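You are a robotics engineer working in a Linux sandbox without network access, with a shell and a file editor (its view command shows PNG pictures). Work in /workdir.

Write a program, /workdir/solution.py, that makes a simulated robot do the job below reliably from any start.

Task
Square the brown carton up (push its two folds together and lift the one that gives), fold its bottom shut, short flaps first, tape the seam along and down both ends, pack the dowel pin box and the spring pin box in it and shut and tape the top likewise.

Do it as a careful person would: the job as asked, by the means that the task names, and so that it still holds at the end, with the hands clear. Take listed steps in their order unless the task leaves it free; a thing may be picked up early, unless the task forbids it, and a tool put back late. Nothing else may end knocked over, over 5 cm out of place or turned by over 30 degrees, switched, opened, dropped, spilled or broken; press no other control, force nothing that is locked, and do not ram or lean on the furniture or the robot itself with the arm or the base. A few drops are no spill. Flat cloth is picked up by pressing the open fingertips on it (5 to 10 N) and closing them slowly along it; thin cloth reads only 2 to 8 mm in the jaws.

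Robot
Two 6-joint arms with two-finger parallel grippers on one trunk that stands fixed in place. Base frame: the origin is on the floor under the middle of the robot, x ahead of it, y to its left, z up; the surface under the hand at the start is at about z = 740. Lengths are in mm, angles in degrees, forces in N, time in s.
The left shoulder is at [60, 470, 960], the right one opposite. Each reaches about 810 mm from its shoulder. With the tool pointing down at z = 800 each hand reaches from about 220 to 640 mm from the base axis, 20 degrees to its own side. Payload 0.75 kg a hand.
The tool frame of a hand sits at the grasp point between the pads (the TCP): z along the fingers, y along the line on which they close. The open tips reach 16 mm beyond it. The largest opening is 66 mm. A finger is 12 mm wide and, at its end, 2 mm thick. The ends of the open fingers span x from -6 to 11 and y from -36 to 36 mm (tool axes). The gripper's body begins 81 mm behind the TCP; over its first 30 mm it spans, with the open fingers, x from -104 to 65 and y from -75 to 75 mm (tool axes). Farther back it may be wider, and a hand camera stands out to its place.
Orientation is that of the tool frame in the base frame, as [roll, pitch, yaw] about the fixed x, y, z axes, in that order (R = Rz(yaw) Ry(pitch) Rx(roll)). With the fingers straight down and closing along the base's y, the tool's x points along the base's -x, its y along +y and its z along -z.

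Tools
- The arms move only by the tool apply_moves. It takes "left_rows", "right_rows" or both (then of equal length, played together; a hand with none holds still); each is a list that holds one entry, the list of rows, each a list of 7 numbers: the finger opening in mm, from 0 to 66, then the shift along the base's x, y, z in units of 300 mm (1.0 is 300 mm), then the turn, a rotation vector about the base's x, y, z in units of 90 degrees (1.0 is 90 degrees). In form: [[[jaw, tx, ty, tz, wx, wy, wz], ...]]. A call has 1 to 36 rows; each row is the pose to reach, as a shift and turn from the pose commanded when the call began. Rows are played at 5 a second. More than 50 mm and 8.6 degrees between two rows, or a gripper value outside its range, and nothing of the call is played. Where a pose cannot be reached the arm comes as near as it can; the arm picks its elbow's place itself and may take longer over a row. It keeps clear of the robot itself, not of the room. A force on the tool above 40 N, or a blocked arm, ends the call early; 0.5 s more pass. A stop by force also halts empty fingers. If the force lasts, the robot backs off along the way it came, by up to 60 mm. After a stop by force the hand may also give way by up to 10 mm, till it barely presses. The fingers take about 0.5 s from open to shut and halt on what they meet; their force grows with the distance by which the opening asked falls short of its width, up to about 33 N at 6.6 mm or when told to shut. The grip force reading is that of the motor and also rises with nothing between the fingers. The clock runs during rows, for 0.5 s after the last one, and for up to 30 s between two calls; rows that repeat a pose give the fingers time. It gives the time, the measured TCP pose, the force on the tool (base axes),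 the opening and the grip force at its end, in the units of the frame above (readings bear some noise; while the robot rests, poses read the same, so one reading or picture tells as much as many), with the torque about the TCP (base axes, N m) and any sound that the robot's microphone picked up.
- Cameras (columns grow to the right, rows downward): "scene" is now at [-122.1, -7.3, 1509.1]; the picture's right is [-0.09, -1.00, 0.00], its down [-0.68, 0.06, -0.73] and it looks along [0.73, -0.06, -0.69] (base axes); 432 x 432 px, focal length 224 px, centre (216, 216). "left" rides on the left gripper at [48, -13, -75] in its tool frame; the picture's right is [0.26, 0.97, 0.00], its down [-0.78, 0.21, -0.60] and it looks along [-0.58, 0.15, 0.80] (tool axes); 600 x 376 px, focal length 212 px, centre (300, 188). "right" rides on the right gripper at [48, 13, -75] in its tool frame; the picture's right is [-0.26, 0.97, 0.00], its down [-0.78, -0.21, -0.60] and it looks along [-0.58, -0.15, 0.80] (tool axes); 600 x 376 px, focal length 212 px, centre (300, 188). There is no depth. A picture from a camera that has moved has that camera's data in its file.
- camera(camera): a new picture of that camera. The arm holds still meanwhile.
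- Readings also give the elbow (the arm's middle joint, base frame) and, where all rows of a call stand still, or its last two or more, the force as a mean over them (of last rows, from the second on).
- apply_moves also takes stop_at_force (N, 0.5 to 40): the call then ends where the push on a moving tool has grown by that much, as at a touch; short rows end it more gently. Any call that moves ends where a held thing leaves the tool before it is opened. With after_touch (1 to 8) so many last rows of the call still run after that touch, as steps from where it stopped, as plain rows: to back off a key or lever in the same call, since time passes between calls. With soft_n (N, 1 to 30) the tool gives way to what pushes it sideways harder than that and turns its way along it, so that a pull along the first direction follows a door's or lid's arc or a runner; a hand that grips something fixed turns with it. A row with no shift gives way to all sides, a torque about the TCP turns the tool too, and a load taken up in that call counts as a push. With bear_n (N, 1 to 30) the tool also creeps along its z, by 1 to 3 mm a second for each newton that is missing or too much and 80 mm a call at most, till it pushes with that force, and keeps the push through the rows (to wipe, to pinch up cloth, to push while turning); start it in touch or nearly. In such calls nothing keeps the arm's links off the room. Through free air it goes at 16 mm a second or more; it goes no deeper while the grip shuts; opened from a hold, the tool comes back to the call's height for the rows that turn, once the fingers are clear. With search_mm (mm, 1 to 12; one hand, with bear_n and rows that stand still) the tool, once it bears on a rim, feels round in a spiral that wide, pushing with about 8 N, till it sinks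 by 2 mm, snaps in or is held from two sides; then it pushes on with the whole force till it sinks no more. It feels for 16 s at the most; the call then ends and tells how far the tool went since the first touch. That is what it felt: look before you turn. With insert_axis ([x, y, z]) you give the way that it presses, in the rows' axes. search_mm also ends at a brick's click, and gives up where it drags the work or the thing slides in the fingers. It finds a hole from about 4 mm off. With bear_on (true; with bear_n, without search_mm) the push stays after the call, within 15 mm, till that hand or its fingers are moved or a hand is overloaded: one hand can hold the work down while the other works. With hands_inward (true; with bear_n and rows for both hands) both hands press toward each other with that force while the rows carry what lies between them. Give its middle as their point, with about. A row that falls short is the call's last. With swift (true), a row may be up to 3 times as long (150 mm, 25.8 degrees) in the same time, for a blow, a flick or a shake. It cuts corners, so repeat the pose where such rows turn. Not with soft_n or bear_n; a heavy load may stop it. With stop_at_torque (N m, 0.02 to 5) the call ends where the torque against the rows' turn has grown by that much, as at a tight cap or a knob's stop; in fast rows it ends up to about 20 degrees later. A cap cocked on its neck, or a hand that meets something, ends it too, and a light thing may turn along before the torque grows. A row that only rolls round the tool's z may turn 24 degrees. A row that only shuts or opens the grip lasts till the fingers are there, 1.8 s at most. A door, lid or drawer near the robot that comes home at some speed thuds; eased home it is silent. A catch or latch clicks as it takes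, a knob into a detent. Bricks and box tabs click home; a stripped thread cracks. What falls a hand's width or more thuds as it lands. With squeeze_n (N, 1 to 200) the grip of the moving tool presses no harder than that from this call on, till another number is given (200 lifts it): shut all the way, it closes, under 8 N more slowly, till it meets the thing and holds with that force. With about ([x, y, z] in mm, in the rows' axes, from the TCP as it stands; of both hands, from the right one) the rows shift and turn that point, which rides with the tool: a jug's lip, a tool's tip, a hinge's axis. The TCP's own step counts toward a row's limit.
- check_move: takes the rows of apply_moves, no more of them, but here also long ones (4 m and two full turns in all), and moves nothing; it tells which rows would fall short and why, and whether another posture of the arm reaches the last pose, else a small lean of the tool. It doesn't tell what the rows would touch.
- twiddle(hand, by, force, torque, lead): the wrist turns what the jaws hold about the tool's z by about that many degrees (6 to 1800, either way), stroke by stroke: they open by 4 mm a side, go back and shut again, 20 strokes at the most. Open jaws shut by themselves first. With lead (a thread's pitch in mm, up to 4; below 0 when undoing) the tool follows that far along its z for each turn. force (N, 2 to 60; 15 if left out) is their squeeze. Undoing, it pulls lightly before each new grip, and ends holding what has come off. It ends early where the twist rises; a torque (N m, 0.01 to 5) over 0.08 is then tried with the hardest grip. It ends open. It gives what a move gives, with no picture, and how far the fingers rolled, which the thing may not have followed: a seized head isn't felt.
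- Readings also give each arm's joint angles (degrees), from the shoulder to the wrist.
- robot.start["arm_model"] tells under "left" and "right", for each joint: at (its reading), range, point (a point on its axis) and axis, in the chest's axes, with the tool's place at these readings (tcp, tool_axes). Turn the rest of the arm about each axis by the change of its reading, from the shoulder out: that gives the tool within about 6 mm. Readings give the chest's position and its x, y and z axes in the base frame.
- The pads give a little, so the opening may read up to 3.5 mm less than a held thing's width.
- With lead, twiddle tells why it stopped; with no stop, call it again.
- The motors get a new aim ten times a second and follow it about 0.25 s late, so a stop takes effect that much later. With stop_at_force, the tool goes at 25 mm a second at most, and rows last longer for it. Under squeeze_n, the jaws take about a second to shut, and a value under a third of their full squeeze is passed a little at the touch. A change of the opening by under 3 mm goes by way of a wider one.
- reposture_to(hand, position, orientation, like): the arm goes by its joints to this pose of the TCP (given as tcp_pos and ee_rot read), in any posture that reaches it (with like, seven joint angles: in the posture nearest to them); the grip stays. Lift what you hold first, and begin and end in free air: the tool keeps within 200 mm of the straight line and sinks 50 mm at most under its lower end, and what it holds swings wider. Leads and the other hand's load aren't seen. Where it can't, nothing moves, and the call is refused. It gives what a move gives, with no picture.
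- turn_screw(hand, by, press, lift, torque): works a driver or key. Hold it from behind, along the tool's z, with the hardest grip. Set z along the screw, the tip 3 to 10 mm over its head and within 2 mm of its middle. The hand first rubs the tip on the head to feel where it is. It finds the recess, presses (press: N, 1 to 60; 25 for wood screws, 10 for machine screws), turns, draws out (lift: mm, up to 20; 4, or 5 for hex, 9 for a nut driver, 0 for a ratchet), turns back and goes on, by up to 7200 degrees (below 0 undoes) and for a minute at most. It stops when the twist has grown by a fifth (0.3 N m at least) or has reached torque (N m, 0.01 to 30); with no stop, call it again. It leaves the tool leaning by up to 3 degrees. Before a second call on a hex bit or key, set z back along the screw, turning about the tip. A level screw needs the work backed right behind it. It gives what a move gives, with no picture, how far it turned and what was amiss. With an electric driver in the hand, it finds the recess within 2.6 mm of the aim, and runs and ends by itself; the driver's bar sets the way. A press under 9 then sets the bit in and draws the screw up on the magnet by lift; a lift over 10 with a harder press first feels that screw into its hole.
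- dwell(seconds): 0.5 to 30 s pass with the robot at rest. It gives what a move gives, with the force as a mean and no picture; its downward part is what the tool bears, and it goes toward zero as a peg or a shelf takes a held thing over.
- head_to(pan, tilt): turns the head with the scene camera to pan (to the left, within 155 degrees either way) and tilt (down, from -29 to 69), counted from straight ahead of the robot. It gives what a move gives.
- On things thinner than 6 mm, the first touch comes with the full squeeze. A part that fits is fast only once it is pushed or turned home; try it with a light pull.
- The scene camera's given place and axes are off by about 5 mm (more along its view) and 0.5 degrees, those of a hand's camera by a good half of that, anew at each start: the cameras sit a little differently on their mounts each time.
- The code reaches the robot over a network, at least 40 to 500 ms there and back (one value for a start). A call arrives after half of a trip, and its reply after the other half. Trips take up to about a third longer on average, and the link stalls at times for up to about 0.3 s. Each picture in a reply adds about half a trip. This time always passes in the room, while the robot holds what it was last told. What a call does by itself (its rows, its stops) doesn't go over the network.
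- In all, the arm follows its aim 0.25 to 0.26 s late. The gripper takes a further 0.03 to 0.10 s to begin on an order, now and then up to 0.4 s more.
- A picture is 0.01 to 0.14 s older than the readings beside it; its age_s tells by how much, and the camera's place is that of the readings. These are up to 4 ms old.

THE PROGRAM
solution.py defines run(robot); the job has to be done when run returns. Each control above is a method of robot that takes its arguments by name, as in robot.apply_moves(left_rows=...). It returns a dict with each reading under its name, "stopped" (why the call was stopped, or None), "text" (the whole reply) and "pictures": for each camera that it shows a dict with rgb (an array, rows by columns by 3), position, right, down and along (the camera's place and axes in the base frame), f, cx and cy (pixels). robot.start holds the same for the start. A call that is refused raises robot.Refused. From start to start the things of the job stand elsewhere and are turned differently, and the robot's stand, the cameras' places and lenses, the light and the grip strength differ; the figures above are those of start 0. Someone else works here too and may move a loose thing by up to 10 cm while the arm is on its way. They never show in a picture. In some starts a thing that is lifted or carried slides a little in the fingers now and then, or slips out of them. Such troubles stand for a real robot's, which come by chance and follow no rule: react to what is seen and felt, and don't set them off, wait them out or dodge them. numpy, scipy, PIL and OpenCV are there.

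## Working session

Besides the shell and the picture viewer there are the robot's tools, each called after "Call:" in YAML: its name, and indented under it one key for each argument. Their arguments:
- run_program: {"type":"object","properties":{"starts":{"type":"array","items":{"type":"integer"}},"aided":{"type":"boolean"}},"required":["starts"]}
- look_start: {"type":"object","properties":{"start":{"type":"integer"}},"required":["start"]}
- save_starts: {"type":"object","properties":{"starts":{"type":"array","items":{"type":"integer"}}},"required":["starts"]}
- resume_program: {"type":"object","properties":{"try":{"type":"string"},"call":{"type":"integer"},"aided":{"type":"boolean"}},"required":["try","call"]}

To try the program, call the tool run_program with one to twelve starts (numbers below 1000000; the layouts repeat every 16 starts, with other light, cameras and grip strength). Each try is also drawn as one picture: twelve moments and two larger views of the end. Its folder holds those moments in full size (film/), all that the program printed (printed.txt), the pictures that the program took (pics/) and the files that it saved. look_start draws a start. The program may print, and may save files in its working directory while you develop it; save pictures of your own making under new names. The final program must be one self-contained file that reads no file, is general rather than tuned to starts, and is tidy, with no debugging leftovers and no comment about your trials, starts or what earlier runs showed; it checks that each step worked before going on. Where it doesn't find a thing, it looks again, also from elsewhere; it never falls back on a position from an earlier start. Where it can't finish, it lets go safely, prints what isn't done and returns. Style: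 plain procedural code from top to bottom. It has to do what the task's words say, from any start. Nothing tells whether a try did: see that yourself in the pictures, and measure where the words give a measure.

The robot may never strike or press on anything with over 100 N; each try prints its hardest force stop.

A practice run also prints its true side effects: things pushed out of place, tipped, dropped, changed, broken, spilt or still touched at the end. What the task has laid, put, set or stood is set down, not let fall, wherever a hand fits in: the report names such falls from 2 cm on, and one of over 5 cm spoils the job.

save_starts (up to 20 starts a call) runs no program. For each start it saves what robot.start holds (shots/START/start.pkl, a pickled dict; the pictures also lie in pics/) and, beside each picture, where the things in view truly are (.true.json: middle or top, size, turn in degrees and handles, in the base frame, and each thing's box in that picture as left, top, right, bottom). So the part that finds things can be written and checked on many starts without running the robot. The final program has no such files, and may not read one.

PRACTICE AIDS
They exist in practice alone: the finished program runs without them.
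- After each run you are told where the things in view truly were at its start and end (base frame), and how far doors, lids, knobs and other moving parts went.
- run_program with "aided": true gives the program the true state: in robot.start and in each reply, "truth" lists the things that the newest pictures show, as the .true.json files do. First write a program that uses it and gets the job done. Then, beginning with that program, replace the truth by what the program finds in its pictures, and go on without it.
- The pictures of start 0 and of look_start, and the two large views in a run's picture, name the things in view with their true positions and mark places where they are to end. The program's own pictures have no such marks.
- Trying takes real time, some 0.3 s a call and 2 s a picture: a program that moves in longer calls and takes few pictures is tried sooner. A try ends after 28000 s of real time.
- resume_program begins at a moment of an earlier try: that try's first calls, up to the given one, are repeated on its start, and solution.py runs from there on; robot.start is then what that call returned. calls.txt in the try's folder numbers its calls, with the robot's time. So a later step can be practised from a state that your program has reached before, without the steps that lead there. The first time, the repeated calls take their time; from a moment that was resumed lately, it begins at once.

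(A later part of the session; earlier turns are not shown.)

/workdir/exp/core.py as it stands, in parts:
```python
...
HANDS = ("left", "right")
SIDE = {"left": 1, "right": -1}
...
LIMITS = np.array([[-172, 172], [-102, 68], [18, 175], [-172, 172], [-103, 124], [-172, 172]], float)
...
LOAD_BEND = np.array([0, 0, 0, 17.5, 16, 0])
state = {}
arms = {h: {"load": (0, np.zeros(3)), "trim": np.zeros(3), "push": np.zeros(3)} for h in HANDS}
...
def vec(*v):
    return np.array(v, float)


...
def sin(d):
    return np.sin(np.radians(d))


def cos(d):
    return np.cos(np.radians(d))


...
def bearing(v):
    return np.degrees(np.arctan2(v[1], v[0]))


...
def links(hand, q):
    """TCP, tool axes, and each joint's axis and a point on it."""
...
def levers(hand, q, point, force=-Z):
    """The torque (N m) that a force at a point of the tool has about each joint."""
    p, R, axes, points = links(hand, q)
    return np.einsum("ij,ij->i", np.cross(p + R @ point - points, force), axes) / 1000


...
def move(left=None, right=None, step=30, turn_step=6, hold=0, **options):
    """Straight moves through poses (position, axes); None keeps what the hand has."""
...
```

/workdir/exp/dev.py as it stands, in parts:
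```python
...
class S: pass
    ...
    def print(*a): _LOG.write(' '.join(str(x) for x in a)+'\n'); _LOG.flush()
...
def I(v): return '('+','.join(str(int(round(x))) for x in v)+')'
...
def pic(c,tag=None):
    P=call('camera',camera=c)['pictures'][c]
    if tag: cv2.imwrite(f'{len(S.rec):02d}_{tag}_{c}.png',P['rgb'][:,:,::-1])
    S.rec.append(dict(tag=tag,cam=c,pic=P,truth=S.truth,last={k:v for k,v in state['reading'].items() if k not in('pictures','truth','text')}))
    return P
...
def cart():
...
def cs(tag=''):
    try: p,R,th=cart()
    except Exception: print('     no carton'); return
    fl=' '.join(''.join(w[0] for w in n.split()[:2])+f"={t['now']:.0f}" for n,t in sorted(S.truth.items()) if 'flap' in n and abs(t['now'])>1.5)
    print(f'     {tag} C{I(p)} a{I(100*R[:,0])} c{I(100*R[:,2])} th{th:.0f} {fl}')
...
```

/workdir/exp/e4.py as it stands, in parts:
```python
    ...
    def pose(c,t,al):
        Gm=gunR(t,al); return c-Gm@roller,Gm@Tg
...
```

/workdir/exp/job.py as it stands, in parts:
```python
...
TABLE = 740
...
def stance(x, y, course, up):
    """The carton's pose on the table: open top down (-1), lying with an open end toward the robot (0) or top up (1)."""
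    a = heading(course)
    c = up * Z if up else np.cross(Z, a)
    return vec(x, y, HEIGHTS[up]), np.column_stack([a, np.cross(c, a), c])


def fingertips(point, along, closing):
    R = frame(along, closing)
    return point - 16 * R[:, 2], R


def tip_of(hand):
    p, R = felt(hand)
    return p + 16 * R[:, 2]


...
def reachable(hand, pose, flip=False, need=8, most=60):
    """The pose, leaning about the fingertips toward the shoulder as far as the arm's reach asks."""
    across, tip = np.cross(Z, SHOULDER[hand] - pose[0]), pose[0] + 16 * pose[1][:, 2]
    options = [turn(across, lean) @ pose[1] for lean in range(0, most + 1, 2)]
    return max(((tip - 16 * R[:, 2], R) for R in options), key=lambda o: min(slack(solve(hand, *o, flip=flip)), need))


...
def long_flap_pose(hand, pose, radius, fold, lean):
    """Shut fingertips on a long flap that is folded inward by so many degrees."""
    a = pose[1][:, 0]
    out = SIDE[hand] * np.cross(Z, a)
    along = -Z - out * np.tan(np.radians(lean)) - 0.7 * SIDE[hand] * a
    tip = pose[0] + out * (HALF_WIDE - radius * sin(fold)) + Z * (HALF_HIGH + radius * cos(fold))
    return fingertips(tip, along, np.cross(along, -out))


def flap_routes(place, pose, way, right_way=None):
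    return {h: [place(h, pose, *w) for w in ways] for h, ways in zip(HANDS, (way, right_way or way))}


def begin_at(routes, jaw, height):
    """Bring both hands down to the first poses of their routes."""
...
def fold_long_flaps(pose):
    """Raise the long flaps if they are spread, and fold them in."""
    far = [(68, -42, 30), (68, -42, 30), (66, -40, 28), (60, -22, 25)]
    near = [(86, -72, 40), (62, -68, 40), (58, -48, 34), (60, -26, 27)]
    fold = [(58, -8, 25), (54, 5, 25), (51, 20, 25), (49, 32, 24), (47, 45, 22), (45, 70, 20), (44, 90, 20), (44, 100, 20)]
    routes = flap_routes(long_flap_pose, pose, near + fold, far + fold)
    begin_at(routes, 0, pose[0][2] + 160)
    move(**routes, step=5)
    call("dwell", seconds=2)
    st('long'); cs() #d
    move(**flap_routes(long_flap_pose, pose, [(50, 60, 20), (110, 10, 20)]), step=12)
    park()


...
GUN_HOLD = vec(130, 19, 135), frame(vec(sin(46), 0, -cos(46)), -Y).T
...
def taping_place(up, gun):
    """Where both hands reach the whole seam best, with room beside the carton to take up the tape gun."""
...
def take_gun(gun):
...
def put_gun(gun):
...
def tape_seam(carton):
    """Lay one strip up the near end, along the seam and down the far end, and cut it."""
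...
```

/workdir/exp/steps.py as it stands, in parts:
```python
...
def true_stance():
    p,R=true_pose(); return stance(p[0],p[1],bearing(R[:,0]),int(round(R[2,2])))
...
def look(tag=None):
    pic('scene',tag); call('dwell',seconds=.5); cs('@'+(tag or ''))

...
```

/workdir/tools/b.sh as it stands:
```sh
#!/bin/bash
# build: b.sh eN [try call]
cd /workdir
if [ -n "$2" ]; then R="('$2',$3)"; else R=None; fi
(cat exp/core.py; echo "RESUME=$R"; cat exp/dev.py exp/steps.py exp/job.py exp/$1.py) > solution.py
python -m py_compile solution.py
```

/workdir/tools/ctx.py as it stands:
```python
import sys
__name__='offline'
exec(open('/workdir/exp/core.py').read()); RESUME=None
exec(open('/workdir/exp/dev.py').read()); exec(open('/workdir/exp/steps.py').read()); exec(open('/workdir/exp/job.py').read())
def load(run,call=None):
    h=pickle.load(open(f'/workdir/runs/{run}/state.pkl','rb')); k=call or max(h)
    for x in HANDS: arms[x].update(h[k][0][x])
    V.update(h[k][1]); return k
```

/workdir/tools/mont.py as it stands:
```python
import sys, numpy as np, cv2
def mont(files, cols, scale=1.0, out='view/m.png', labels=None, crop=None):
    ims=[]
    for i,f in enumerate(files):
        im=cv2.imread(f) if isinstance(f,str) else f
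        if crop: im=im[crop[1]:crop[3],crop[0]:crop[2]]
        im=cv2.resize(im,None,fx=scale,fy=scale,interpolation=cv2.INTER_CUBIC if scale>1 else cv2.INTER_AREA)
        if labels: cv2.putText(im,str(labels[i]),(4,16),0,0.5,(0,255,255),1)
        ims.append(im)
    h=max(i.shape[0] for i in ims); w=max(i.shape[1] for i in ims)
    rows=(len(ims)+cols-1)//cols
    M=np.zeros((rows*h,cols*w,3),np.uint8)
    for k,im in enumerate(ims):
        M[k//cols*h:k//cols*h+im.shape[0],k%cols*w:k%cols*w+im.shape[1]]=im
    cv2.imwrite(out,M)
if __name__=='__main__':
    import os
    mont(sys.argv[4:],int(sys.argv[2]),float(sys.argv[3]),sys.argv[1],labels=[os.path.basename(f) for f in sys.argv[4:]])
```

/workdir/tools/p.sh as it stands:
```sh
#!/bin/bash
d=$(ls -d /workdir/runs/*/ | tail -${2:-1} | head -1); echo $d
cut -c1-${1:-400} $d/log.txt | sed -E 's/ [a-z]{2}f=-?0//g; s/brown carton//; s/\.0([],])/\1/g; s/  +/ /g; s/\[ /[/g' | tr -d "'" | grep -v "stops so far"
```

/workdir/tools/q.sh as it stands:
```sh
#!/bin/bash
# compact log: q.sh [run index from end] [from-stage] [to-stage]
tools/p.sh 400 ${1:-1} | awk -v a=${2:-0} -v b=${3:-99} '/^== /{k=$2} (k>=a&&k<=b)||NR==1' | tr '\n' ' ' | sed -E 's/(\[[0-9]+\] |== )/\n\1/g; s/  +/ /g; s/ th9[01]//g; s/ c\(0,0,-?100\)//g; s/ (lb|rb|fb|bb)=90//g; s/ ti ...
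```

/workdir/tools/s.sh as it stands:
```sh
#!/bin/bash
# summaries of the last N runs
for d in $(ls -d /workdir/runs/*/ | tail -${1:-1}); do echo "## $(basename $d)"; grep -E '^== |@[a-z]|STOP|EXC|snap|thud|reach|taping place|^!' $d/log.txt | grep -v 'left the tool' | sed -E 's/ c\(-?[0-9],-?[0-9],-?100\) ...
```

Call:
run_program:
  starts: [1,2,9,12]
  aided: true

```text
start 1: the program ran to its end; ended at 248 s after 124 calls; force stops 0; side effects: pin carton right is still touched; pin carton left is still touched; picture: runs/078_start1/film.png
truly, at the start (base frame, mm): brown carton middle [377.0, -40.0, 742.0], turned -90.0 degrees; dowel pin box middle [626.0, -119.0, 757.0], turned 172.0 degrees; brown carton inside top [332.0, -40.0, 813.0], turned -90.0 degrees; spring pin box middle [625.0, -216.0, 757.0], turned -158.0 degrees; red tape gun middle [415.0, 139.0, 769.0], turned 2.0 degrees; brown carton left wall middle [376.0, -10.0, 748.0], turned to 2.0 degrees (shut 90.0, open 0.0); brown carton left bottom flap middle [294.0, -10.0, 748.0], turned to 0.0 degrees (shut 90.0, open 0.0); brown carton left top flap middle [459.0, -10.0, 748.0], turned to 0.0 degrees (shut 90.0, open 0.0); brown carton back wall middle [376.0, -180.0, 751.0], turned to 178.0 degrees (shut 90.0, open 0.0); brown carton front bottom flap middle [290.0, -40.0, 742.0], turned to 0.0 degrees (shut 90.0, open 0.0); brown carton back bottom flap middle [290.0, -180.0, 751.0], turned to 0.0 degrees (shut 90.0, open 0.0); brown carton back top flap middle [463.0, -180.0, 751.0], turned to 0.0 degrees (shut 90.0, open 0.0); brown carton front top flap middle [463.0, -40.0, 742.0], turned to 0.0 degrees (shut 90.0, open 0.0)
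truly, at the end (base frame, mm): brown carton middle [289.0, -60.0, 861.0], turned -130.0 degrees; dowel pin box middle [626.0, -119.0, 757.0], turned 172.0 degrees; brown carton inside top [345.0, -106.0, 906.0], turned -130.0 degrees; spring pin box middle [625.0, -216.0, 757.0], turned -158.0 degrees; brown carton right bottom flap middle [301.0, -162.0, 898.0], turned to 105.9 degrees (shut 90.0, open 0.0); brown carton right wall middle [278.0, -187.0, 861.0], turned to 87.1 degrees (shut 90.0, open 0.0); brown carton left bottom flap middle [384.0, -56.0, 898.0], turned to 106.0 degrees (shut 90.0, open 0.0); brown carton left wall middle [408.0, -30.0, 861.0], turned to 87.1 degrees (shut 90.0, open 0.0); brown carton right top flap middle [277.0, -187.0, 779.0], turned to -0.0 degrees (shut 90.0, open 0.0); brown carton left top flap middle [408.0, -30.0, 779.0], turned to 0.0 degrees (shut 90.0, open 0.0); brown carton back bottom flap middle [385.0, -148.0, 945.0], turned to 23.0 degrees (shut 90.0, open 0.0); brown carton front bottom flap middle [290.0, -61.0, 948.0], turned to 1.0 degrees (shut 90.0, open 0.0); brown carton back wall middle [396.0, -157.0, 861.0], turned to 92.9 degrees (shut 90.0, open 0.0); brown carton front top flap middle [289.0, -60.0, 775.0], turned to -0.7 degrees (shut 90.0, open 0.0); brown carton back top flap middle [395.0, -157.0, 775.0], turned to 1.1 degrees (shut 90.0, open 0.0); red tape gun middle [415.0, 139.0, 769.0], turned 2.0 degrees
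truly, parts that move: brown carton left wall turns from 90 (shut) to 0 (open) degrees: 2 at the start, 2 to 135 on the way, 87.1 at the end; brown carton left bottom flap turns from 90 (shut) to 0 (open) degrees: 0 at the start, 0 to 172 on the way, 106 at the end; brown carton left top flap turns from 90 (shut) to 0 (open) degrees: 0 at the start, 0 to 0 on the way, 0 at the end; brown carton back wall turns from 90 (shut) to 0 (open) degrees: 178 at the start, 45 to 178 on the way, 92.9 at the end; brown carton front bottom flap turns from 90 (shut) to 0 (open) degrees: 0 at the start, 0 to 1.5 on the way, 1 at the end; brown carton back bottom flap turns from 90 (shut) to 0 (open) degrees: 0 at the start, -8.3 to 23 on the way, 23 at the end; brown carton back top flap turns from 90 (shut) to 0 (open) degrees: 0 at the start, -0.2 to 2 on the way, 1.1 at the end; brown carton front top flap turns from 90 (shut) to 0 (open) degrees: 0 at the start, -0.8 to 3.9 on the way, -0.7 at the end

start 2: the program ran to its end; ended at 187 s after 103 calls; force stops 0; side effects: none; picture: runs/078_start2/film.png
truly, at the start (base frame, mm): dowel pin box middle [593.0, 161.0, 757.0], turned 121.0 degrees; brown carton inside top [306.0, 63.0, 813.0], turned -98.0 degrees; spring pin box middle [483.0, -173.0, 757.0], turned 66.0 degrees; brown carton back bottom flap middle [245.0, -70.0, 751.0], turned to 0.0 degrees (shut 90.0, open 0.0); brown carton back wall middle [331.0, -82.0, 751.0], turned to 178.0 degrees (shut 90.0, open 0.0); brown carton back top flap middle [416.0, -94.0, 751.0], turned to 0.0 degrees (shut 90.0, open 0.0); brown carton front bottom flap middle [265.0, 69.0, 742.0], turned to 0.0 degrees (shut 90.0, open 0.0); brown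 carton left bottom flap middle [273.0, 98.0, 748.0], turned to 0.0 degrees (shut 90.0, open 0.0); brown carton left wall middle [354.0, 87.0, 748.0], turned to 2.0 degrees (shut 90.0, open 0.0); brown carton front top flap middle [436.0, 45.0, 742.0], turned to 0.0 degrees (shut 90.0, open 0.0); brown carton left top flap middle [436.0, 75.0, 748.0], turned to 0.0 degrees (shut 90.0, open 0.0)
truly, at the end (base frame, mm): brown carton middle [275.0, -34.0, 861.0], turned -85.0 degrees; dowel pin box middle [593.0, 161.0, 757.0], turned 121.0 degrees; brown carton inside top [346.0, -27.0, 906.0], turned -85.0 degrees; spring pin box middle [483.0, -173.0, 757.0], turned 66.0 degrees; brown carton back bottom flap middle [419.0, -22.0, 948.0], turned to -1.4 degrees (shut 90.0, open 0.0); brown carton front bottom flap middle [276.0, -34.0, 948.0], turned to 0.9 degrees (shut 90.0, open 0.0); brown carton back wall middle [418.0, -22.0, 861.0], turned to 90.5 degrees (shut 90.0, open 0.0); brown carton right bottom flap middle [353.0, -94.0, 903.0], turned to 97.9 degrees (shut 90.0, open 0.0); brown carton left bottom flap middle [340.0, 38.0, 908.0], turned to 91.1 degrees (shut 90.0, open 0.0); brown carton back top flap middle [419.0, -22.0, 775.0], turned to -0.6 degrees (shut 90.0, open 0.0); brown carton front top flap middle [276.0, -34.0, 775.0], turned to 1.2 degrees (shut 90.0, open 0.0); brown carton left top flap middle [337.0, 74.0, 779.0], turned to 0.0 degrees (shut 90.0, open 0.0); carton leaflet middle [827.0, 91.0, 873.0], turned -106.0 degrees
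truly, parts that move: brown carton back bottom flap turns from 90 (shut) to 0 (open) degrees: 0 at the start, -9.2 to 0 on the way, -1.4 at the end; brown carton back wall turns from 90 (shut) to 0 (open) degrees: 178 at the start, 45 to 178 on the way, 90.5 at the end; brown carton back top flap turns from 90 (shut) to 0 (open) degrees: 0 at the start, -1.1 to 0.7 on the way, -0.6 at the end; brown carton front bottom flap turns from 90 (shut) to 0 (open) degrees: 0 at the start, 0 to 1.4 on the way, 0.9 at the end; brown carton left bottom flap turns from 90 (shut) to 0 (open) degrees: 0 at the start, 0 to 157.7 on the way, 91.1 at the end; brown carton left wall turns from 90 (shut) to 0 (open) degrees: 2 at the start, 2 to 135 on the way, 89.5 at the end; brown carton front top flap turns from 90 (shut) to 0 (open) degrees: 0 at the start, -0.1 to 4.8 on the way, 1.2 at the end; brown carton left top flap turns from 90 (shut) to 0 (open) degrees: 0 at the start, 0 to 0 on the way, 0 at the end

start 9: the program ran to its end; ended at 723 s after 384 calls; force stops 0; side effects: none; picture: runs/078_start9/film.png
truly, at the start (base frame, mm): dowel pin box middle [655.0, 101.0, 757.0], turned -58.0 degrees; brown carton inside top [383.0, 110.0, 813.0], turned -103.0 degrees; spring pin box middle [597.0, -150.0, 757.0], turned -152.0 degrees; brown carton back wall middle [396.0, -37.0, 751.0], turned to 178.0 degrees (shut 90.0, open 0.0); brown carton back bottom flap middle [312.0, -18.0, 751.0], turned to 0.0 degrees (shut 90.0, open 0.0); brown carton left bottom flap middle [353.0, 147.0, 748.0], turned to 0.0 degrees (shut 90.0, open 0.0); brown carton back top flap middle [480.0, -56.0, 751.0], turned to 0.0 degrees (shut 90.0, open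 0.0); brown carton front bottom flap middle [342.0, 119.0, 742.0], turned to 0.0 degrees (shut 90.0, open 0.0); brown carton left wall middle [433.0, 129.0, 748.0], turned to 2.0 degrees (shut 90.0, open 0.0); red tape gun middle [465.0, 339.0, 769.0], turned 2.0 degrees; brown carton left top flap middle [514.0, 111.0, 748.0], turned to 0.0 degrees (shut 90.0, open 0.0)
truly, at the end (base frame, mm): brown carton middle [422.0, -16.0, 792.0], turned -90.0 degrees; dowel pin box middle [355.0, 15.0, 764.0], turned 180.0 degrees; brown carton inside top [350.0, -16.0, 748.0], turned -90.0 degrees; spring pin box middle [351.0, -54.0, 764.0], turned 1.0 degrees; brown carton front top flap middle [434.0, -16.0, 877.0], turned to -20.0 degrees (shut 90.0, open 0.0); brown carton back top flap middle [247.0, -20.0, 859.0], turned to -63.7 degrees (shut 90.0, open 0.0); brown carton right top flap middle [349.0, -84.0, 837.0], turned to 93.7 degrees (shut 90.0, open 0.0); brown carton left top flap middle [352.0, 48.0, 834.0], turned to 98.0 degrees (shut 90.0, open 0.0); brown carton back wall middle [279.0, -20.0, 792.0], turned to 92.2 degrees (shut 90.0, open 0.0); brown carton right wall middle [350.0, -120.0, 792.0], turned to 87.8 degrees (shut 90.0, open 0.0); brown carton front bottom flap middle [386.0, -16.0, 742.0], turned to 90.1 degrees (shut 90.0, open 0.0); brown carton left wall middle [350.0, 84.0, 792.0], turned to 87.8 degrees (shut 90.0, open 0.0); brown carton right bottom flap middle [349.0, -84.0, 745.0], turned to 89.7 degrees (shut 90.0, open 0.0); brown carton back bottom flap middle [314.0, -21.0, 742.0], turned to 90.0 degrees (shut 90.0, open 0.0); red tape gun middle [475.0, 331.0, 769.0], turned -6.0 degrees; carton leaflet middle [868.0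, 119.0, 873.0], turned -91.0 degrees
truly, parts that move: brown carton back wall turns from 90 (shut) to 0 (open) degrees: 178 at the start, 45 to 178 on the way, 92.2 at the end; brown carton back bottom flap turns from 90 (shut) to 0 (open) degrees: 0 at the start, -6.6 to 90.7 on the way, 90 at the end; brown carton left bottom flap turns from 90 (shut) to 0 (open) degrees: 0 at the start, 0 to 163.7 on the way, 89.7 at the end; brown carton back top flap turns from 90 (shut) to 0 (open) degrees: 0 at the start, -112.3 to 10.2 on the way, -63.7 at the end; brown carton front bottom flap turns from 90 (shut) to 0 (open) degrees: 0 at the start, -1.5 to 90.6 on the way, 90.1 at the end; brown carton left wall turns from 90 (shut) to 0 (open) degrees: 2 at the start, 2 to 135 on the way, 87.8 at the end; brown carton left top flap turns from 90 (shut) to 0 (open) degrees: 0 at the start, -42.3 to 165.2 on the way, 98 at the end; brown carton right bottom flap turns from 90 (shut) to 0 (open) degrees: -0 at the start, -0 to 166.9 on the way, 89.7 at the end

start 12: the program ran to its end; ended at 201 s after 113 calls; force stops 0; side effects: none; picture: runs/078_start12/film.png
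truly, at the start (base frame, mm): brown carton middle [359.0, 224.0, 742.0], turned -72.0 degrees; dowel pin box middle [608.0, 69.0, 757.0], turned 130.0 degrees; brown carton inside top [316.0, 210.0, 813.0], turned -72.0 degrees; spring pin box middle [575.0, 235.0, 757.0], turned 94.0 degrees; feed unit base middle [562.0, -590.0, 803.0], turned -90.0 degrees; bronze bush middle [502.0, -732.0, 757.0], turned 90.0 degrees; bronze bush middle [502.0, -448.0, 757.0], turned 90.0 degrees; red tape gun middle [415.0, 439.0, 769.0], turned 2.0 degrees; short sleeve middle [562.0, -732.0, 763.0], turned 90.0 degrees; feed roller middle [502.0, -392.0, 759.0], turned 90.0 degrees; feed roller middle [562.0, -788.0, 759.0], turned 90.0 degrees; feed roller middle [562.0, -392.0, 759.0], turned 90.0 degrees; toothed pulley middle [622.0, -732.0, 755.0], turned 90.0 degrees; bronze bush middle [502.0, -844.0, 757.0], turned 90.0 degrees; bronze bush middle [502.0, -336.0, 757.0], turned 90.0 degrees; roller shaft middle [682.0, -732.0, 815.0], turned 90.0 degrees
truly, at the end (base frame, mm): brown carton middle [266.0, -40.0, 861.0], turned -88.0 degrees; dowel pin box middle [608.0, 69.0, 757.0], turned 130.0 degrees; brown carton inside top [338.0, -37.0, 906.0], turned -88.0 degrees; spring pin box middle [575.0, 235.0, 757.0], turned 94.0 degrees; brown carton back bottom flap middle [410.0, -37.0, 948.0], turned to 0.9 degrees (shut 90.0, open 0.0); brown carton front bottom flap middle [267.0, -40.0, 948.0], turned to 1.0 degrees (shut 90.0, open 0.0); brown carton back wall middle [410.0, -37.0, 861.0], turned to 90.8 degrees (shut 90.0, open 0.0); brown carton right bottom flap middle [341.0, -104.0, 904.0], turned to 97.2 degrees (shut 90.0, open 0.0); brown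 carton left bottom flap middle [336.0, 28.0, 905.0], turned to 94.8 degrees (shut 90.0, open 0.0); brown carton left wall middle [335.0, 64.0, 861.0], turned to 89.2 degrees (shut 90.0, open 0.0); brown carton back top flap middle [410.0, -37.0, 775.0], turned to 0.0 degrees (shut 90.0, open 0.0); brown carton front top flap middle [267.0, -40.0, 775.0], turned to 0.9 degrees (shut 90.0, open 0.0); brown carton left top flap middle [335.0, 64.0, 779.0], turned to 0.0 degrees (shut 90.0, open 0.0); long pillar middle [682.0, -336.0, 792.0], turned 90.0 degrees; feed roller middle [502.0, -392.0, 759.0], turned 90.0 degrees; feed roller middle [562.0, -392.0, 759.0], turned 90.0 degrees
truly, parts that move: brown carton left top flap turns from 90 (shut) to 0 (open) degrees: 0 at the start, 0 to 0 on the way, 0 at the end; brown carton left wall turns from 90 (shut) to 0 (open) degrees: 2 at the start, 2 to 135 on the way, 89.2 at the end; brown carton front top flap turns from 90 (shut) to 0 (open) degrees: 0 at the start, 0 to 12.5 on the way, 0.9 at the end; brown carton left bottom flap turns from 90 (shut) to 0 (open) degrees: 0 at the start, 0 to 161.6 on the way, 94.8 at the end; brown carton front bottom flap turns from 90 (shut) to 0 (open) degrees: 0 at the start, 0 to 1.3 on the way, 1 at the end; brown carton back wall turns from 90 (shut) to 0 (open) degrees: 178 at the start, 45 to 178 on the way, 90.8 at the end; brown carton back bottom flap turns from 90 (shut) to 0 (open) degrees: 0 at the start, -8.3 to 3.7 on the way, 0.9 at the end; brown carton back top flap turns from 90 (shut) to 0 (open) degrees: 0 at the start, -0.2 to 2.1 on the way, 0 at the end
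```

```bash
cd /workdir; tools/s.sh 4
```

```text
## 078_start1
|0@0 C(377,-110,747) a(0,100,0) c(100,0,0) th2 C(345,-230,746) a(4,100,0) c(100,-4,0) th2 |1@18 C(342,-165,814) a(6,100,0) c(100,-6,0) |2@55 C(330,-117,861) a(-6,100,0) |3@75 C(328,-113,861) a(-4,100,0) lb=113 rb=113 |4@96 C(386,-109,861) a(1,100,0) bb=23 bt=2 |5@111 taping place (315,-97,862) 34 1 EXC slew:carry(start, end, 6, Y, 62, start[1].T @ (25 * Z), squeeze) | carry:move(**both(pose, squeeze), step=12 if 0 < k < len(path) - 1 | move:raise Trouble(f"the {h} hand cannot reach {then[h][0].r 
## 078_start12
|0@0 C(381,158,747) a(-31,95,0) c(95,31,0) th2 C(354,-62,747) a(-7,100,0) c(100,7,0) th2 C(345,-118,746) a(-2,100,0) c(100,2,0) th2 |1@31 C(347,-46,814) a(-3,100,0) c(100,3,0) |2@68 C(339,-41,861) a(0,100,0) |3@88 C(338,-38,861) a(-3,100,0) |4@109 EXC fold_long_flaps:begin_at(routes, 0, pose[0][2] + 160) | begin_at:move(**first, step=15) | move:raise Trouble(f"the {h} hand cannot reach {then[h][0].round( <run_path>.Trouble: the right hand canno 
## 078_start2
|0@0 C(341,-13,746) a(14,99,0) c(99,-14,0) th2 C(313,-113,747) a(0,100,0) c(100,0,0) th2 |1@18 C(312,-36,814) a(-5,100,0) c(100,5,0) |2@56 C(344,-24,861) a(-6,100,0) |3@77 C(346,-28,861) a(-9,100,0) |4@99 EXC fold_long_flaps:begin_at(routes, 0, pose[0][2] + 160) | begin_at:move(**first, step=15) | move:raise Trouble(f"the {h} hand cannot reach {then[h][0].round( <run_path>.Trouble: the right hand canno 
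## 078_start9
|0@0 C(411,31,747) a(22,98,0) c(98,-22,0) th2 C(348,-113,747) a(5,100,0) c(100,-5,0) th2 |1@18 C(345,-56,814) a(4,100,0) c(100,-4,0) |2@53 C(338,-41,861) a(-2,100,0) |3@75 C(337,-41,861) a(2,100,0) |4@98 C(334,-37,861) a(3,100,0) bb=50 fb=50 |5@113 taping place (315,5,862) 39 12 C(316,2,861) a(75,67,0) bb=50 fb=50 |6@136 ~snap C(316,5,861) a(65,76,0) |7@189 C(337,-36,861) a(-2,100,0) |8@210 C(366,-35,813) a(-4,100,0) c(-100,-4,0) |9@238 C(333,-18,792) a(6,100,0) |10@260 C(347,-19,792) a(0,100,0) bt=-64 ft=-20 lt=-21 rt=-21 |11@283 C(347,-17,792) a(0,100,0) bt=-64 ft=-20 lt=-21 rt=-21 |12@321 C(347,-17,792) a(0,100,0) bt=-64 ft=-20 lt=-21 rt=-21 |13@358 C(350,-18,792) a(0,100,0) bt=-64 ft=-20 |14@380 EXC fold_long_flaps:begin_at(routes, 0, pose[0][2] + 160) | begin_at:move(**first, step=15) | move:raise Trouble(f"the {h} hand cannot reach {then[h][0].round( <run_path>.Trouble: the right hand canno 
```

```bash
cd /workdir; sed -n '/== 4/,/== 5/p' runs/078_start1/log.txt | cut -c1-200; python - <<'EOF'
import sys
exec(open('/workdir/tools/ctx.py').read())
D=pickle.load(open('/workdir/runs/078_start1/reads.pkl','rb'))
for k in range(96,110):
    r=D[k]; S.truth=r['truth']
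    if 'left_tcp_pos' not in r: continue
    state['reading']=r
    print(k,I(tip_of('left')),I(r['left_joint angles']),I(tip_of('right')),I(r['right_joint angles']),I(cart()[0]))
EOF
```

```text
== 4 long @96
[106] long: L (296,-106,922) d(1,0,6) F(1,-3,9) R (361,-119,922) d(0,2,5) F(2,0,6)
      C(386,-109,861) a(1,100,0) c(0,0,-100) th87 bb=23 bt=2 lb=108 rb=108
     @long C(386,-109,861) a(1,100,0) c(0,0,-100) th87 bb=23 bt=2 lb=108 rb=108
== 5 slew @111
96 (458,285,1071) (20,0,0,88,11,71,58) (452,-257,1083) (20,0,0,88,19,70,20) (328,-113,861)
97 (458,285,1072) (20,0,0,88,11,71,58) (452,-258,1083) (20,0,0,88,19,70,20) (328,-113,861)
98 (551,428,1142) (20,0,0,88,-44,59,-60) (453,-258,1084) (20,0,0,88,19,70,20) (328,-113,861)
99 (552,428,1142) (20,0,0,88,-44,59,-60) (310,-230,1113) (20,0,0,88,42,103,25) (328,-113,861)
100 (175,-119,1013) (91,28,0,69,-44,58,-60) (443,-109,1012) (28,42,0,43,42,104,25) (328,-113,861)
101 (175,-119,940) (91,32,0,77,-50,51,-49) (445,-109,958) (28,42,0,52,41,96,18) (328,-113,861)
102 (174,-119,939) (91,32,0,78,-51,50,-49) (445,-109,959) (28,42,0,52,41,96,18) (328,-113,861)
103 (174,-119,939) (91,32,0,78,-51,50,-49) (444,-108,962) (28,42,0,52,41,96,18) (328,-113,861)
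104 (296,-115,932) (70,32,0,74,-11,36,-95) (360,-112,933) (33,21,0,92,42,70,10) (381,-109,861)
105 (300,-115,911) (70,34,0,76,-11,33,-96) (357,-111,910) (34,22,0,95,43,66,6) (386,-109,861)
106 (300,-115,910) (70,34,0,76,-11,33,-96) (356,-110,909) (34,22,0,95,43,66,6) (386,-109,861)
107 (274,-115,1020) (72,28,0,64,-10,52,-96) (379,-111,1024) (32,20,0,76,39,84,20) (386,-109,861)
108 (274,-116,1021) (72,28,0,63,-10,52,-96) (380,-111,1025) (32,20,0,76,38,84,20) (386,-109,861)
109 (538,325,1110) (20,0,0,88,-10,52,-96) (376,-212,1106) (20,0,0,88,38,84,21) (386,-109,861)
```

```bash
cd /workdir; cat > tools/dry.py <<'EOF'
# dry run: reach of a step without the simulator
exec(open('/workdir/tools/ctx.py').read())
import builtins
LOW={}
def _upd():
    r={}
    for h in HANDS:
        q=arms[h]['q']; m,pt=arms[h]['load']; p,R=links(h,q-m*LOAD_BEND*levers(h,q,pt))[:2]
        r.update({h+'_tcp_pos':p,h+'_ee_rot':Rotation.from_matrix(R).as_euler('xyz',degrees=True),h+'_joint angles':np.insert(q,2,0),h+'_opening':arms[h]['jaw'],h+'_force':np.zeros(3),h+'_grip_force':0})
    state['reading']=r
def play(plan,hold=0,pushes=None,may_stop=False,**o):
    for h,Q in plan.items():
        last=arms[h]['q']
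        for q in Q:
            l=LOW.setdefault(h,[99,99,0,0]); s=np.minimum(q-LIMITS[:,0],LIMITS[:,1]-q)
            if s.min()<l[0]: l[0]=s.min(); l[3]=int(s.argmin())
            l[1]=min(l[1],q[2]); l[2]=max(l[2],np.abs(q-last).max()); last=q
        arms[h]['q']=Q[-1]
    _upd(); return True
def call(name,**a):
    _upd(); return dict(state['reading'],stopped=None,text='')
def nothing(*a,**k): return ''
st=cs=tr=gs=pic=dbg_carry=wall=hang_true=print=nothing
def see_hold(): return GUN_HOLD
def touch_down(*hands): return {h:TABLE for h in hands}
def dry(f,*a,**k):
    LOW.clear()
    for h in HANDS: arms[h].update(q=vec(20,0,88,0,90,0),jaw=66,load=(0,np.zeros(3)),bias=np.zeros(6),way=np.zeros(6))
    _upd()
    try: f(*a,**k)
    except Trouble as e:
        import traceback; return 'X'+str(e)[4]+str([t.lineno for t in traceback.extract_tb(e.__traceback__)][1:-1])
    return ' '.join(f'{h[0]}{l[0]:.0f}q{l[3]}/{l[1]:.0f}'+(f'!{l[2]:.0f}' if l[2]>16 else '') for h,l in LOW.items())
out=builtins.print
EOF
cat > tools/t4.py <<'EOF'
exec(open('/workdir/tools/dry.py').read())
for name,f,up in(('short',fold_short_flaps,-1),('long',fold_long_flaps,-1),('short',fold_short_flaps,1),('long',fold_long_flaps,1),('spread',spread_flaps,1)):
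    out(name,up)
    for y in(-130,-80,-30,20):
        out(' ',y,' | '.join(dry(f,stance(x,y,c,up)) for x,c in((320,90),(345,90),(365,90),(345,80),(345,100))))
EOF
python tools/t4.py
```

```text
short -1
  -130 l25q1/55 r34q4/88 | l21q1/48 r34q4/88 | l17q1/41 r34q4/88 | l16q1/39 r34q4/88 | l24q1/54 r34q4/88
  -80 l34q4/73 r34q4/88 | l32q1/68 r34q4/88 | l29q1/63 r34q4/88 | l28q1/61 r34q4/88 | l34q1/72 r34q4/88
  -30 l34q4/86 r34q4/88 | l34q4/82 r34q4/88 | l34q4/78 r34q4/88 | l34q4/76 r34q4/88 | l34q4/86 r34q4/88
  20 l34q4/88 r34q4/88 | l34q4/88 r34q4/84 | l34q4/88 r34q4/80 | l34q4/86 r34q4/88 | l34q4/88 r34q4/78
long -1
  -130 l32q1/60 r25q4/55 | l30q1/56 r20q4/43 | l28q1/53 r8q2/26 | l31q1/60 r31q4/60 | l24q1/44 r11q2/29
  -80 l34q4/77 r24q2/42 | l34q4/74 r10q2/28 | Xr[318, 284] | l34q4/76 r30q1/50 | Xr[318, 284]
  -30 l34q4/88 r10q2/28 | Xr[318, 284] | Xr[318, 284] | l32q5/88 r16q2/34 | Xr[318, 284]
  20 Xr[318, 284] | Xr[318, 284] | Xr[318, 284] | Xr[318, 284] | Xr[318, 284]
short 1
  -130 l21q1/61 r34q4/88 | l17q1/55 r34q4/88 | l14q1/49 r34q4/88 | l13q1/46 r34q4/88 | l20q1/60 r34q4/88
  -80 l29q1/77 r34q4/88 | l27q1/72 r34q4/88 | l24q1/68 r34q4/88 | l24q1/64 r34q4/88 | l29q1/77 r34q4/88
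  -30 l34q4/88 r34q4/88 | l34q4/84 r34q4/88 | l32q1/80 r34q4/88 | l31q1/76 r34q4/88 | l34q4/88 r34q4/88
  20 l34q4/88 r34q4/88 | l34q4/88 r34q4/86 | l34q4/88 r33q1/82 | l34q4/86 r34q4/88 | l34q4/88 r33q1/78
long 1
  -130 l26q1/64 r28q1/65 | l25q1/60 r23q1/55 | l23q1/57 r18q1/44 | l26q1/64 r31q1/69 | l20q1/54 r14q1/35
  -80 l34q4/80 r23q1/54 | l33q1/77 r17q1/41 | l31q1/75 r10q1/31 | l33q1/80 r26q1/61 | Xr[318, 284]
  -30 l34q4/88 r15q1/37 | l34q4/88 r6q1/26 | Xr[318, 284] | l19q5/88 r20q1/49 | Xr[318, 284]
  20 Xr[318, 284] | Xr[318, 284] | Xr[318, 284] | Xl[319] | Xr[318, 284]
spread 1
  -130 l21q2/39 r34q4/88 | l9q2/27 r34q4/88 | l15q2/33 r34q4/83 | l10q2/28 r34q4/88 | l20q2/38 r34q4/80
  -80 l34q4/61 r34q4/86 | l34q1/55 r34q4/80 | l31q1/49 r32q1/75 | l15q5/47 r34q4/88 | l33q1/61 r30q1/71
  -30 l26q5/76 r33q1/76 | l23q5/71 r30q1/70 | l21q5/66 r26q1/65 | l3q5/65 r34q4/78 | l34q4/75 r23q1/59
  20 l9q5/87 r27q1/64 | l8q5/83 r22q1/57 | l7q5/79 r18q1/50 | Xl[340] | l34q4/87 r13q1/41
```

```bash
cd /workdir; cat > exp/e30.py <<'EOF'
def main():
    look(); pose=true_stance()
    far = [(68, -42, 30), (68, -42, 30), (66, -40, 28), (60, -22, 25)]
    near = [(86, -72, 40), (62, -68, 40), (58, -48, 34), (60, -26, 27)]
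    fold = [(58, -8, 25), (54, 5, 25), (51, 20, 25), (49, 32, 24), (47, 45, 22), (46,57,21), (45, 70, 20), (44, 90, 20), (44, 100, 20)]
    routes = flap_routes(long_flap_pose, pose, near + fold, far + fold)
    begin_at(routes, 0, pose[0][2] + 160)
    move(**{h:r[:4] for h,r in routes.items()}, step=5)
    for k in range(4,13):
        move(**{h:r[k] for h,r in routes.items()}, step=5); st(str(fold[k-4])); cs()
        if k in(5,8): pic('left','l'); pic('right','r')
EOF
tools/b.sh e30 runs/078_start1 96
```

```text
(no output)
```

Call:
resume_program:
  try: "runs/078_start1"
  call: 96
  aided: true

```text
start 1: the program ran to its end; ended at 217 s after 21 calls; force stops 0; side effects: pin carton back bottom is still touched; pin carton front bottom is still touched; picture: runs/079_start1/film.png
truly, at the start (base frame, mm): brown carton middle [377.0, -40.0, 742.0], turned -90.0 degrees; dowel pin box middle [626.0, -119.0, 757.0], turned 172.0 degrees; brown carton inside top [332.0, -40.0, 813.0], turned -90.0 degrees; spring pin box middle [625.0, -216.0, 757.0], turned -158.0 degrees; red tape gun middle [415.0, 139.0, 769.0], turned 2.0 degrees; brown carton left wall middle [376.0, -10.0, 748.0], turned to 2.0 degrees (shut 90.0, open 0.0); brown carton left bottom flap middle [294.0, -10.0, 748.0], turned to 0.0 degrees (shut 90.0, open 0.0); brown carton left top flap middle [459.0, -10.0, 748.0], turned to 0.0 degrees (shut 90.0, open 0.0); brown carton back wall middle [376.0, -180.0, 751.0], turned to 178.0 degrees (shut 90.0, open 0.0); brown carton front bottom flap middle [290.0, -40.0, 742.0], turned to 0.0 degrees (shut 90.0, open 0.0); brown carton back bottom flap middle [290.0, -180.0, 751.0], turned to 0.0 degrees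 (shut 90.0, open 0.0); brown carton back top flap middle [463.0, -180.0, 751.0], turned to 0.0 degrees (shut 90.0, open 0.0); brown carton front top flap middle [463.0, -40.0, 742.0], turned to 0.0 degrees (shut 90.0, open 0.0)
truly, at the end (base frame, mm): brown carton middle [271.0, -109.0, 861.0], turned -89.0 degrees; dowel pin box middle [626.0, -119.0, 757.0], turned 172.0 degrees; brown carton inside top [342.0, -107.0, 906.0], turned -89.0 degrees; brown carton front bottom flap middle [305.0, -108.0, 922.0], turned to 74.4 degrees (shut 90.0, open 0.0); brown carton back bottom flap middle [379.0, -113.0, 913.0], turned to 87.6 degrees (shut 90.0, open 0.0); brown carton right bottom flap middle [346.0, -177.0, 902.0], turned to 99.4 degrees (shut 90.0, open 0.0); brown carton left bottom flap middle [339.0, -44.0, 901.0], turned to 100.5 degrees (shut 90.0, open 0.0); brown carton right wall middle [345.0, -212.0, 861.0], turned to 87.2 degrees (shut 90.0, open 0.0); brown carton front top flap middle [269.0, -109.0, 775.0], turned to -1.8 degrees (shut 90.0, open 0.0); brown carton back top flap middle [410.0, -112.0, 775.0], turned to 6.6 degrees (shut 90.0, open 0.0); brown carton right top flap middle [344.0, -212.0, 779.0], turned to -0.0 degrees (shut 90.0, open 0.0); brown carton left top flap middle [340.0, -9.0, 779.0], turned to 0.0 degrees (shut 90.0, open 0.0); red tape gun middle [415.0, 139.0, 769.0], turned 2.0 degrees
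truly, parts that move: brown carton left wall turns from 90 (shut) to 0 (open) degrees: 2 at the start, 2 to 135 on the way, 87.2 at the end; brown carton left bottom flap turns from 90 (shut) to 0 (open) degrees: 0 at the start, 0 to 168.7 on the way, 100.5 at the end; brown carton left top flap turns from 90 (shut) to 0 (open) degrees: 0 at the start, 0 to 0 on the way, 0 at the end; brown carton back wall turns from 90 (shut) to 0 (open) degrees: 178 at the start, 45 to 178 on the way, 92.8 at the end; brown carton front bottom flap turns from 90 (shut) to 0 (open) degrees: 0 at the start, 0 to 74.4 on the way, 74.4 at the end; brown carton back bottom flap turns from 90 (shut) to 0 (open) degrees: 0 at the start, -8.3 to 87.6 on the way, 87.6 at the end; brown carton back top flap turns from 90 (shut) to 0 (open) degrees: 0 at the start, -0.1 to 6.8 on the way, 6.6 at the end; brown carton front top flap turns from 90 (shut) to 0 (open) degrees: 0 at the start, -2 to 4 on the way, -1.8 at the end
```

```bash
cd /workdir; tools/q.sh | cut -c1-220;  d=$(ls -d runs/*/ | tail -1); python tools/mont.py view/b.png 2 1 $d/0*_[lr]_*.png
```

```text
/workdir/runs/079_start1/ @ C(326,-114,861) a(-4,100,0) th88 lb=101 rb=100 
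[105] (58, -8, 25): L (238,-110,985) d(-3,-2,3) F(-4,14,-4) R (413,-119,979) d(1,0,-3) F(18,9,1) C(328,-114,861) a(-3,100,0) th88 fb=2 lb=101 rb=99 
[106] (54, 5, 25): L (245,-111,981) d(-9,-3,3) F(-7,14,-1) R (404,-122,976) d(5,-2,-2) F(20,8,2) C(328,-114,861) a(-3,100,0) th88 bb=9 fb=8 lb=100 rb=99 
[109] (51, 20, 25): L (251,-113,978) d(-15,-6,5) F(-10,10,2) R (393,-123,973) d(6,-3,1) F(20,8,2) C(328,-114,861) a(-3,100,0) th88 bb=20 fb=15 lb=100 rb=99 
[110] (49, 32, 24): L (260,-113,973) d(-15,-6,7) F(-10,13,0) R (383,-123,968) d(6,-2,3) F(19,6,2) C(332,-114,861) a(-2,100,0) th88 bb=33 bt=3 fb=21 lb=100 rb=99 
[111] (47, 45, 22): L (265,-114,966) d(-17,-7,8) F(-12,13,3) R (377,-123,960) d(7,-2,2) F(19,7,1) C(338,-112,861) a(-2,100,0) th87 bb=46 bt=5 fb=24 lb=100 rb=99 
[114] (46, 57, 21): L (270,-115,960) d(-18,-8,11) F(-10,4,7) R (371,-124,952) d(7,-2,2) F(19,7,1) C(340,-112,861) a(-2,100,0) th87 bb=56 bt=5 fb=30 lb=100 rb=99 
[115] (45, 70, 20): L (276,-114,953) d(-16,-8,13) F(-8,3,8) R (367,-123,944) d(6,-2,4) F(17,7,3) C(342,-112,861) a(-2,100,0) th87 bb=65 bt=7 fb=41 ft=-2 lb=100 rb=99 
[116] (44, 90, 20): L (287,-113,941) d(-7,-7,17) F(-2,-6,12) R (363,-122,931) d(4,-1,6) F(5,0,10) C(342,-111,861) a(-2,100,0) th87 bb=78 bt=7 fb=66 ft=-2 lb=100 rb=99 
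[117] (44, 100, 20): L (288,-113,936) d(-5,-6,19) F(0,-6,13) R (362,-122,922) d(2,-1,5) F(4,0,10) C(342,-110,861) a(-3,100,0) th87 bb=87 bt=7 fb=74 ft=-2 lb=100 rb=99 
```

View /workdir/view/b.png

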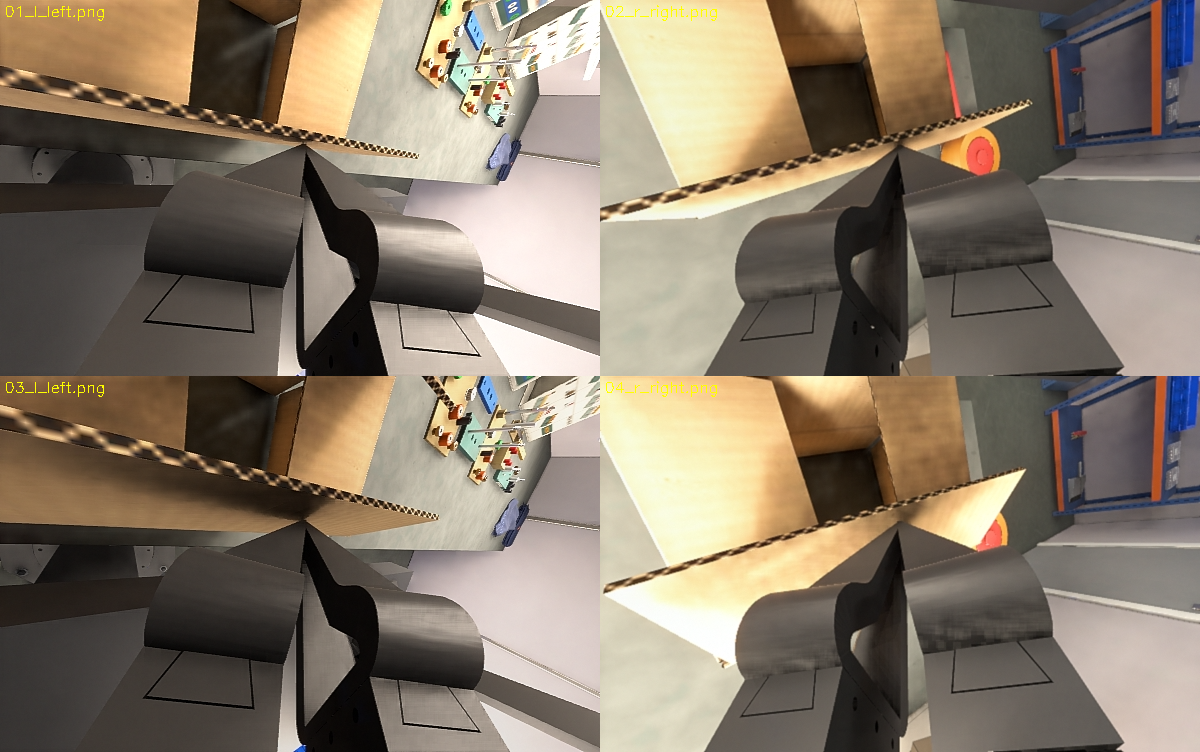

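```bash
cd /workdir
python - <<'EOF'
j=open('exp/job.py').read()
a=j.index('    far = [(68, -42, 30)'); b=j.index("    st('long'); cs() #d\n    move(**flap_routes(long_flap_pose, pose, [(50, 60, 20)")
j=j[:a]+'''    near = [(86, -72, 40), (62, -68, 40), (56, -48, 34), (54, -26, 27), (51, -8, 25)]
    far = [(66, -42, 12), (66, -42, 12), (64, -40, 12), (54, -24, 12), (51, -8, 14)]
    routes = flap_routes(long_flap_pose, pose, near, far)
    begin_at(routes, 0, pose[0][2] + 160)
    move(**routes, step=6)
    inward = np.cross(pose[1][:, 0], Z)
    for force, *way in ((8, (48, 5, 20), (44, 20, 20), (41, 32, 20)), (11, (39, 48, 20), (38, 65, 20)), (12, (39, 95, 20))):
        fold = way[-1][1]
        move(**flap_routes(long_flap_pose, pose, way), step=4,
             pushes={h: force * (SIDE[h] * inward * cos(fold) - Z * sin(fold)) for h in HANDS})
        st(str(fold)); cs() #d
    call("dwell", seconds=2)
'''+j[b:]
j=j.replace("[(50, 60, 20), (110, 10, 20)]), step=12)","[(48, 55, 20), (110, 10, 15)]), step=12, pushes={h: 0 * Z for h in HANDS})")
j=j.replace("    return fingertips(tip, along, np.cross(along, -out))","    return reachable(hand, fingertips(tip, along, np.cross(along, -out)), need=14, most=30)")
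open('exp/job.py','w').write(j)
EOF
cat > tools/t4.py <<'EOF'
exec(open('/workdir/tools/dry.py').read())
G=lambda y:(vec(322,y-20,769),np.eye(3))
def table(name,f,ys=(-130,-90,-45,0),cols=((315,90),(340,90),(365,90),(340,78),(340,102))):
    out(name)
    for y in ys: out(' ',y,' | '.join(f(x,y,c) for x,c in cols))
table('long -1',lambda x,y,c:dry(fold_long_flaps,stance(x,y,c,-1)))
table('long 1',lambda x,y,c:dry(fold_long_flaps,stance(x,y,c,1)))
for up in(-1,1):
    T=taping_place(up,G(239)); T1=taping_place(up,G(139))
    table(f'slew {up}',lambda x,y,c:dry(slew,stance(x,y,c,up),T if y>-80 else T1))
    out('tape',I(T[0]),round(bearing(T[1][:,0])),I(T1[0]),round(bearing(T1[1][:,0])))
    def tape(p,g): take_gun(g); tape_seam(p); put_gun(g)
    for P,g in((T,G(239)),(T1,G(139))):
        c=bearing(P[1][:,0]); out('  ',' | '.join(dry(tape,stance(P[0][0]+dx,P[0][1]+dy,c+dc,up),g) for dx,dy,dc in((0,0,0),(0,0,-7),(0,0,7),(12,-12,0),(-12,12,0))))
table('lay',lambda x,y,c:dry(lay_down,stance(x,y,c,-1),stance(365,y,90,0)))
table('stand',lambda x,y,c:dry(stand_up,stance(x,y,c,0),stance(340,y,90,-1)),ys=(-170,-100,-45,0))
EOF
python tools/t4.py
```

```text
long -1
  -130 l33q1/59 r34q4/75 | l31q1/55 r34q4/68 | l29q1/50 r34q4/59 | l32q1/58 r34q4/81 | l19q2/37 r32q4/53
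  -90 l34q4/73 r34q4/69 | l34q4/70 r34q4/60 | l34q4/66 r31q1/50 | l34q4/71 r34q4/75 | l31q1/59 r24q2/42
  -45 l34q4/85 r34q4/59 | l34q4/83 r31q1/49 | l34q4/79 r17q2/35 | l32q5/84 r34q4/67 | l34q4/76 r14q2/32
  0 l34q4/88 r27q2/45 | l34q4/88 r11q2/29 | l34q4/88 r12q2/30 | l22q5/88 r34q1/56 | l34q4/88 r12q2/30
long 1
  -130 l27q1/63 r34q4/84 | l26q1/59 r34q4/77 | l24q1/55 r32q1/69 | l27q1/62 r34q4/88 | l17q1/50 r30q1/64
  -90 l34q1/76 r34q4/78 | l32q1/73 r33q1/70 | l31q1/70 r28q1/62 | l33q5/75 r34q4/83 | l26q1/68 r25q1/55
  -45 l34q4/88 r32q1/69 | l34q4/86 r28q1/60 | l34q4/83 r23q1/50 | l20q5/87 r34q4/76 | l34q4/82 r18q1/40
  0 l34q4/88 r26q1/57 | l34q4/88 r21q1/47 | l34q4/88 r14q2/32 | Xl[322] | l34q4/88 r14q2/32
slew -1
  -130 Xl[206, 189] | Xl[206, 189] | Xl[206, 189] | Xl[206, 189] | Xl[206, 189]
  -90 Xl[206, 189] | Xl[206, 189] | Xl[206, 189] | Xl[206, 189] | Xl[206, 189]
  -45 l20q4/41 r34q4/88 | l20q4/41 r34q4/88 | l20q4/41 r34q4/88 | l20q4/41 r34q4/88 | l20q4/41 r34q4/88
  0 l20q4/41 r34q4/88 | l20q4/41 r34q4/88 | l20q4/41 r34q4/88 | l20q4/41 r34q4/88 | l20q4/41 r34q4/88
tape (315,4,862) 39 (315,-96,862) 34
   l16q1/69!20 r26q1/64 | l5q1/47!20 r30q1/71 | l22q4/59!20 r21q1/54 | l14q1/64!20 r26q1/64 | l19q1/72!20 r26q1/64
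   l1q1/21 r34q4/88 | Xl[12, 468, 428] | Xl[12, 454, 428] | Xl[12, 454, 428] | l6q1/36 r34q4/88
slew 1
  -130 Xl[206, 189] | Xl[206, 189] | Xl[206, 189] | Xl[206, 189] | Xl[206, 189]
  -90 Xl[206, 189] | Xl[206, 189] | Xl[206, 189] | Xl[206, 189] | Xl[206, 189]
  -45 l24q1/50 r34q4/88 | l24q1/50 r34q4/88 | l24q1/50 r34q4/88 | l24q1/50 r34q4/88!17 | l24q1/50 r34q4/88!17
  0 l24q1/50 r34q4/88 | l24q1/50 r34q4/88 | l24q1/50 r34q4/88 | l24q1/50 r34q4/88 | l24q1/50 r34q4/88
tape (335,4,795) 47 (335,-96,795) 43
   l13q1/67!20 r11q1/47 | l6q1/63!20 r16q1/62 | Xr[12, 462] | l11q1/61!20 r10q1/46 | l15q1/72!20 r12q1/49
   Xl[12, 454, 428] | Xl[12, 468, 428] | Xl[12, 454, 428] | Xl[12, 454, 428] | l2q2/20 r26q1/79
layTraceback (most recent call last):
  File "<string>", line 30, in dry
  File "<string>", line 212, in lay_down
  File "<string>", line 195, in carry
offline.Trouble: LOST

During handling of the above exception, another exception occurred:

Traceback (most recent call last):
  File "/workdir/tools/t4.py", line 15, in <module>
    table('lay',lambda x,y,c:dry(lay_down,stance(x,y,c,-1),stance(365,y,90,0)))
    ~~~~~^^^^^^^^^^^^^^^^^^^^^^^^^^^^^^^^^^^^^^^^^^^^^^^^^^^^^^^^^^^^^^^^^^^^^^
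  File "/workdir/tools/t4.py", line 5, in table
    for y in ys: out(' ',y,' | '.join(f(x,y,c) for x,c in cols))
                           ~~~~~~~~~~^^^^^^^^^^^^^^^^^^^^^^^^^^
  File "/workdir/tools/t4.py", line 5, in <genexpr>
    for y in ys: out(' ',y,' | '.join(f(x,y,c) for x,c in cols))
                                      ~^^^^^^^
  File "/workdir/tools/t4.py", line 15, in <lambda>
    table('lay',lambda x,y,c:dry(lay_down,stance(x,y,c,-1),stance(365,y,90,0)))
                             ~~~^^^^^^^^^^^^^^^^^^^^^^^^^^^^^^^^^^^^^^^^^^^^^^
  File "<string>", line 32, in dry
IndexError: string index out of range
```

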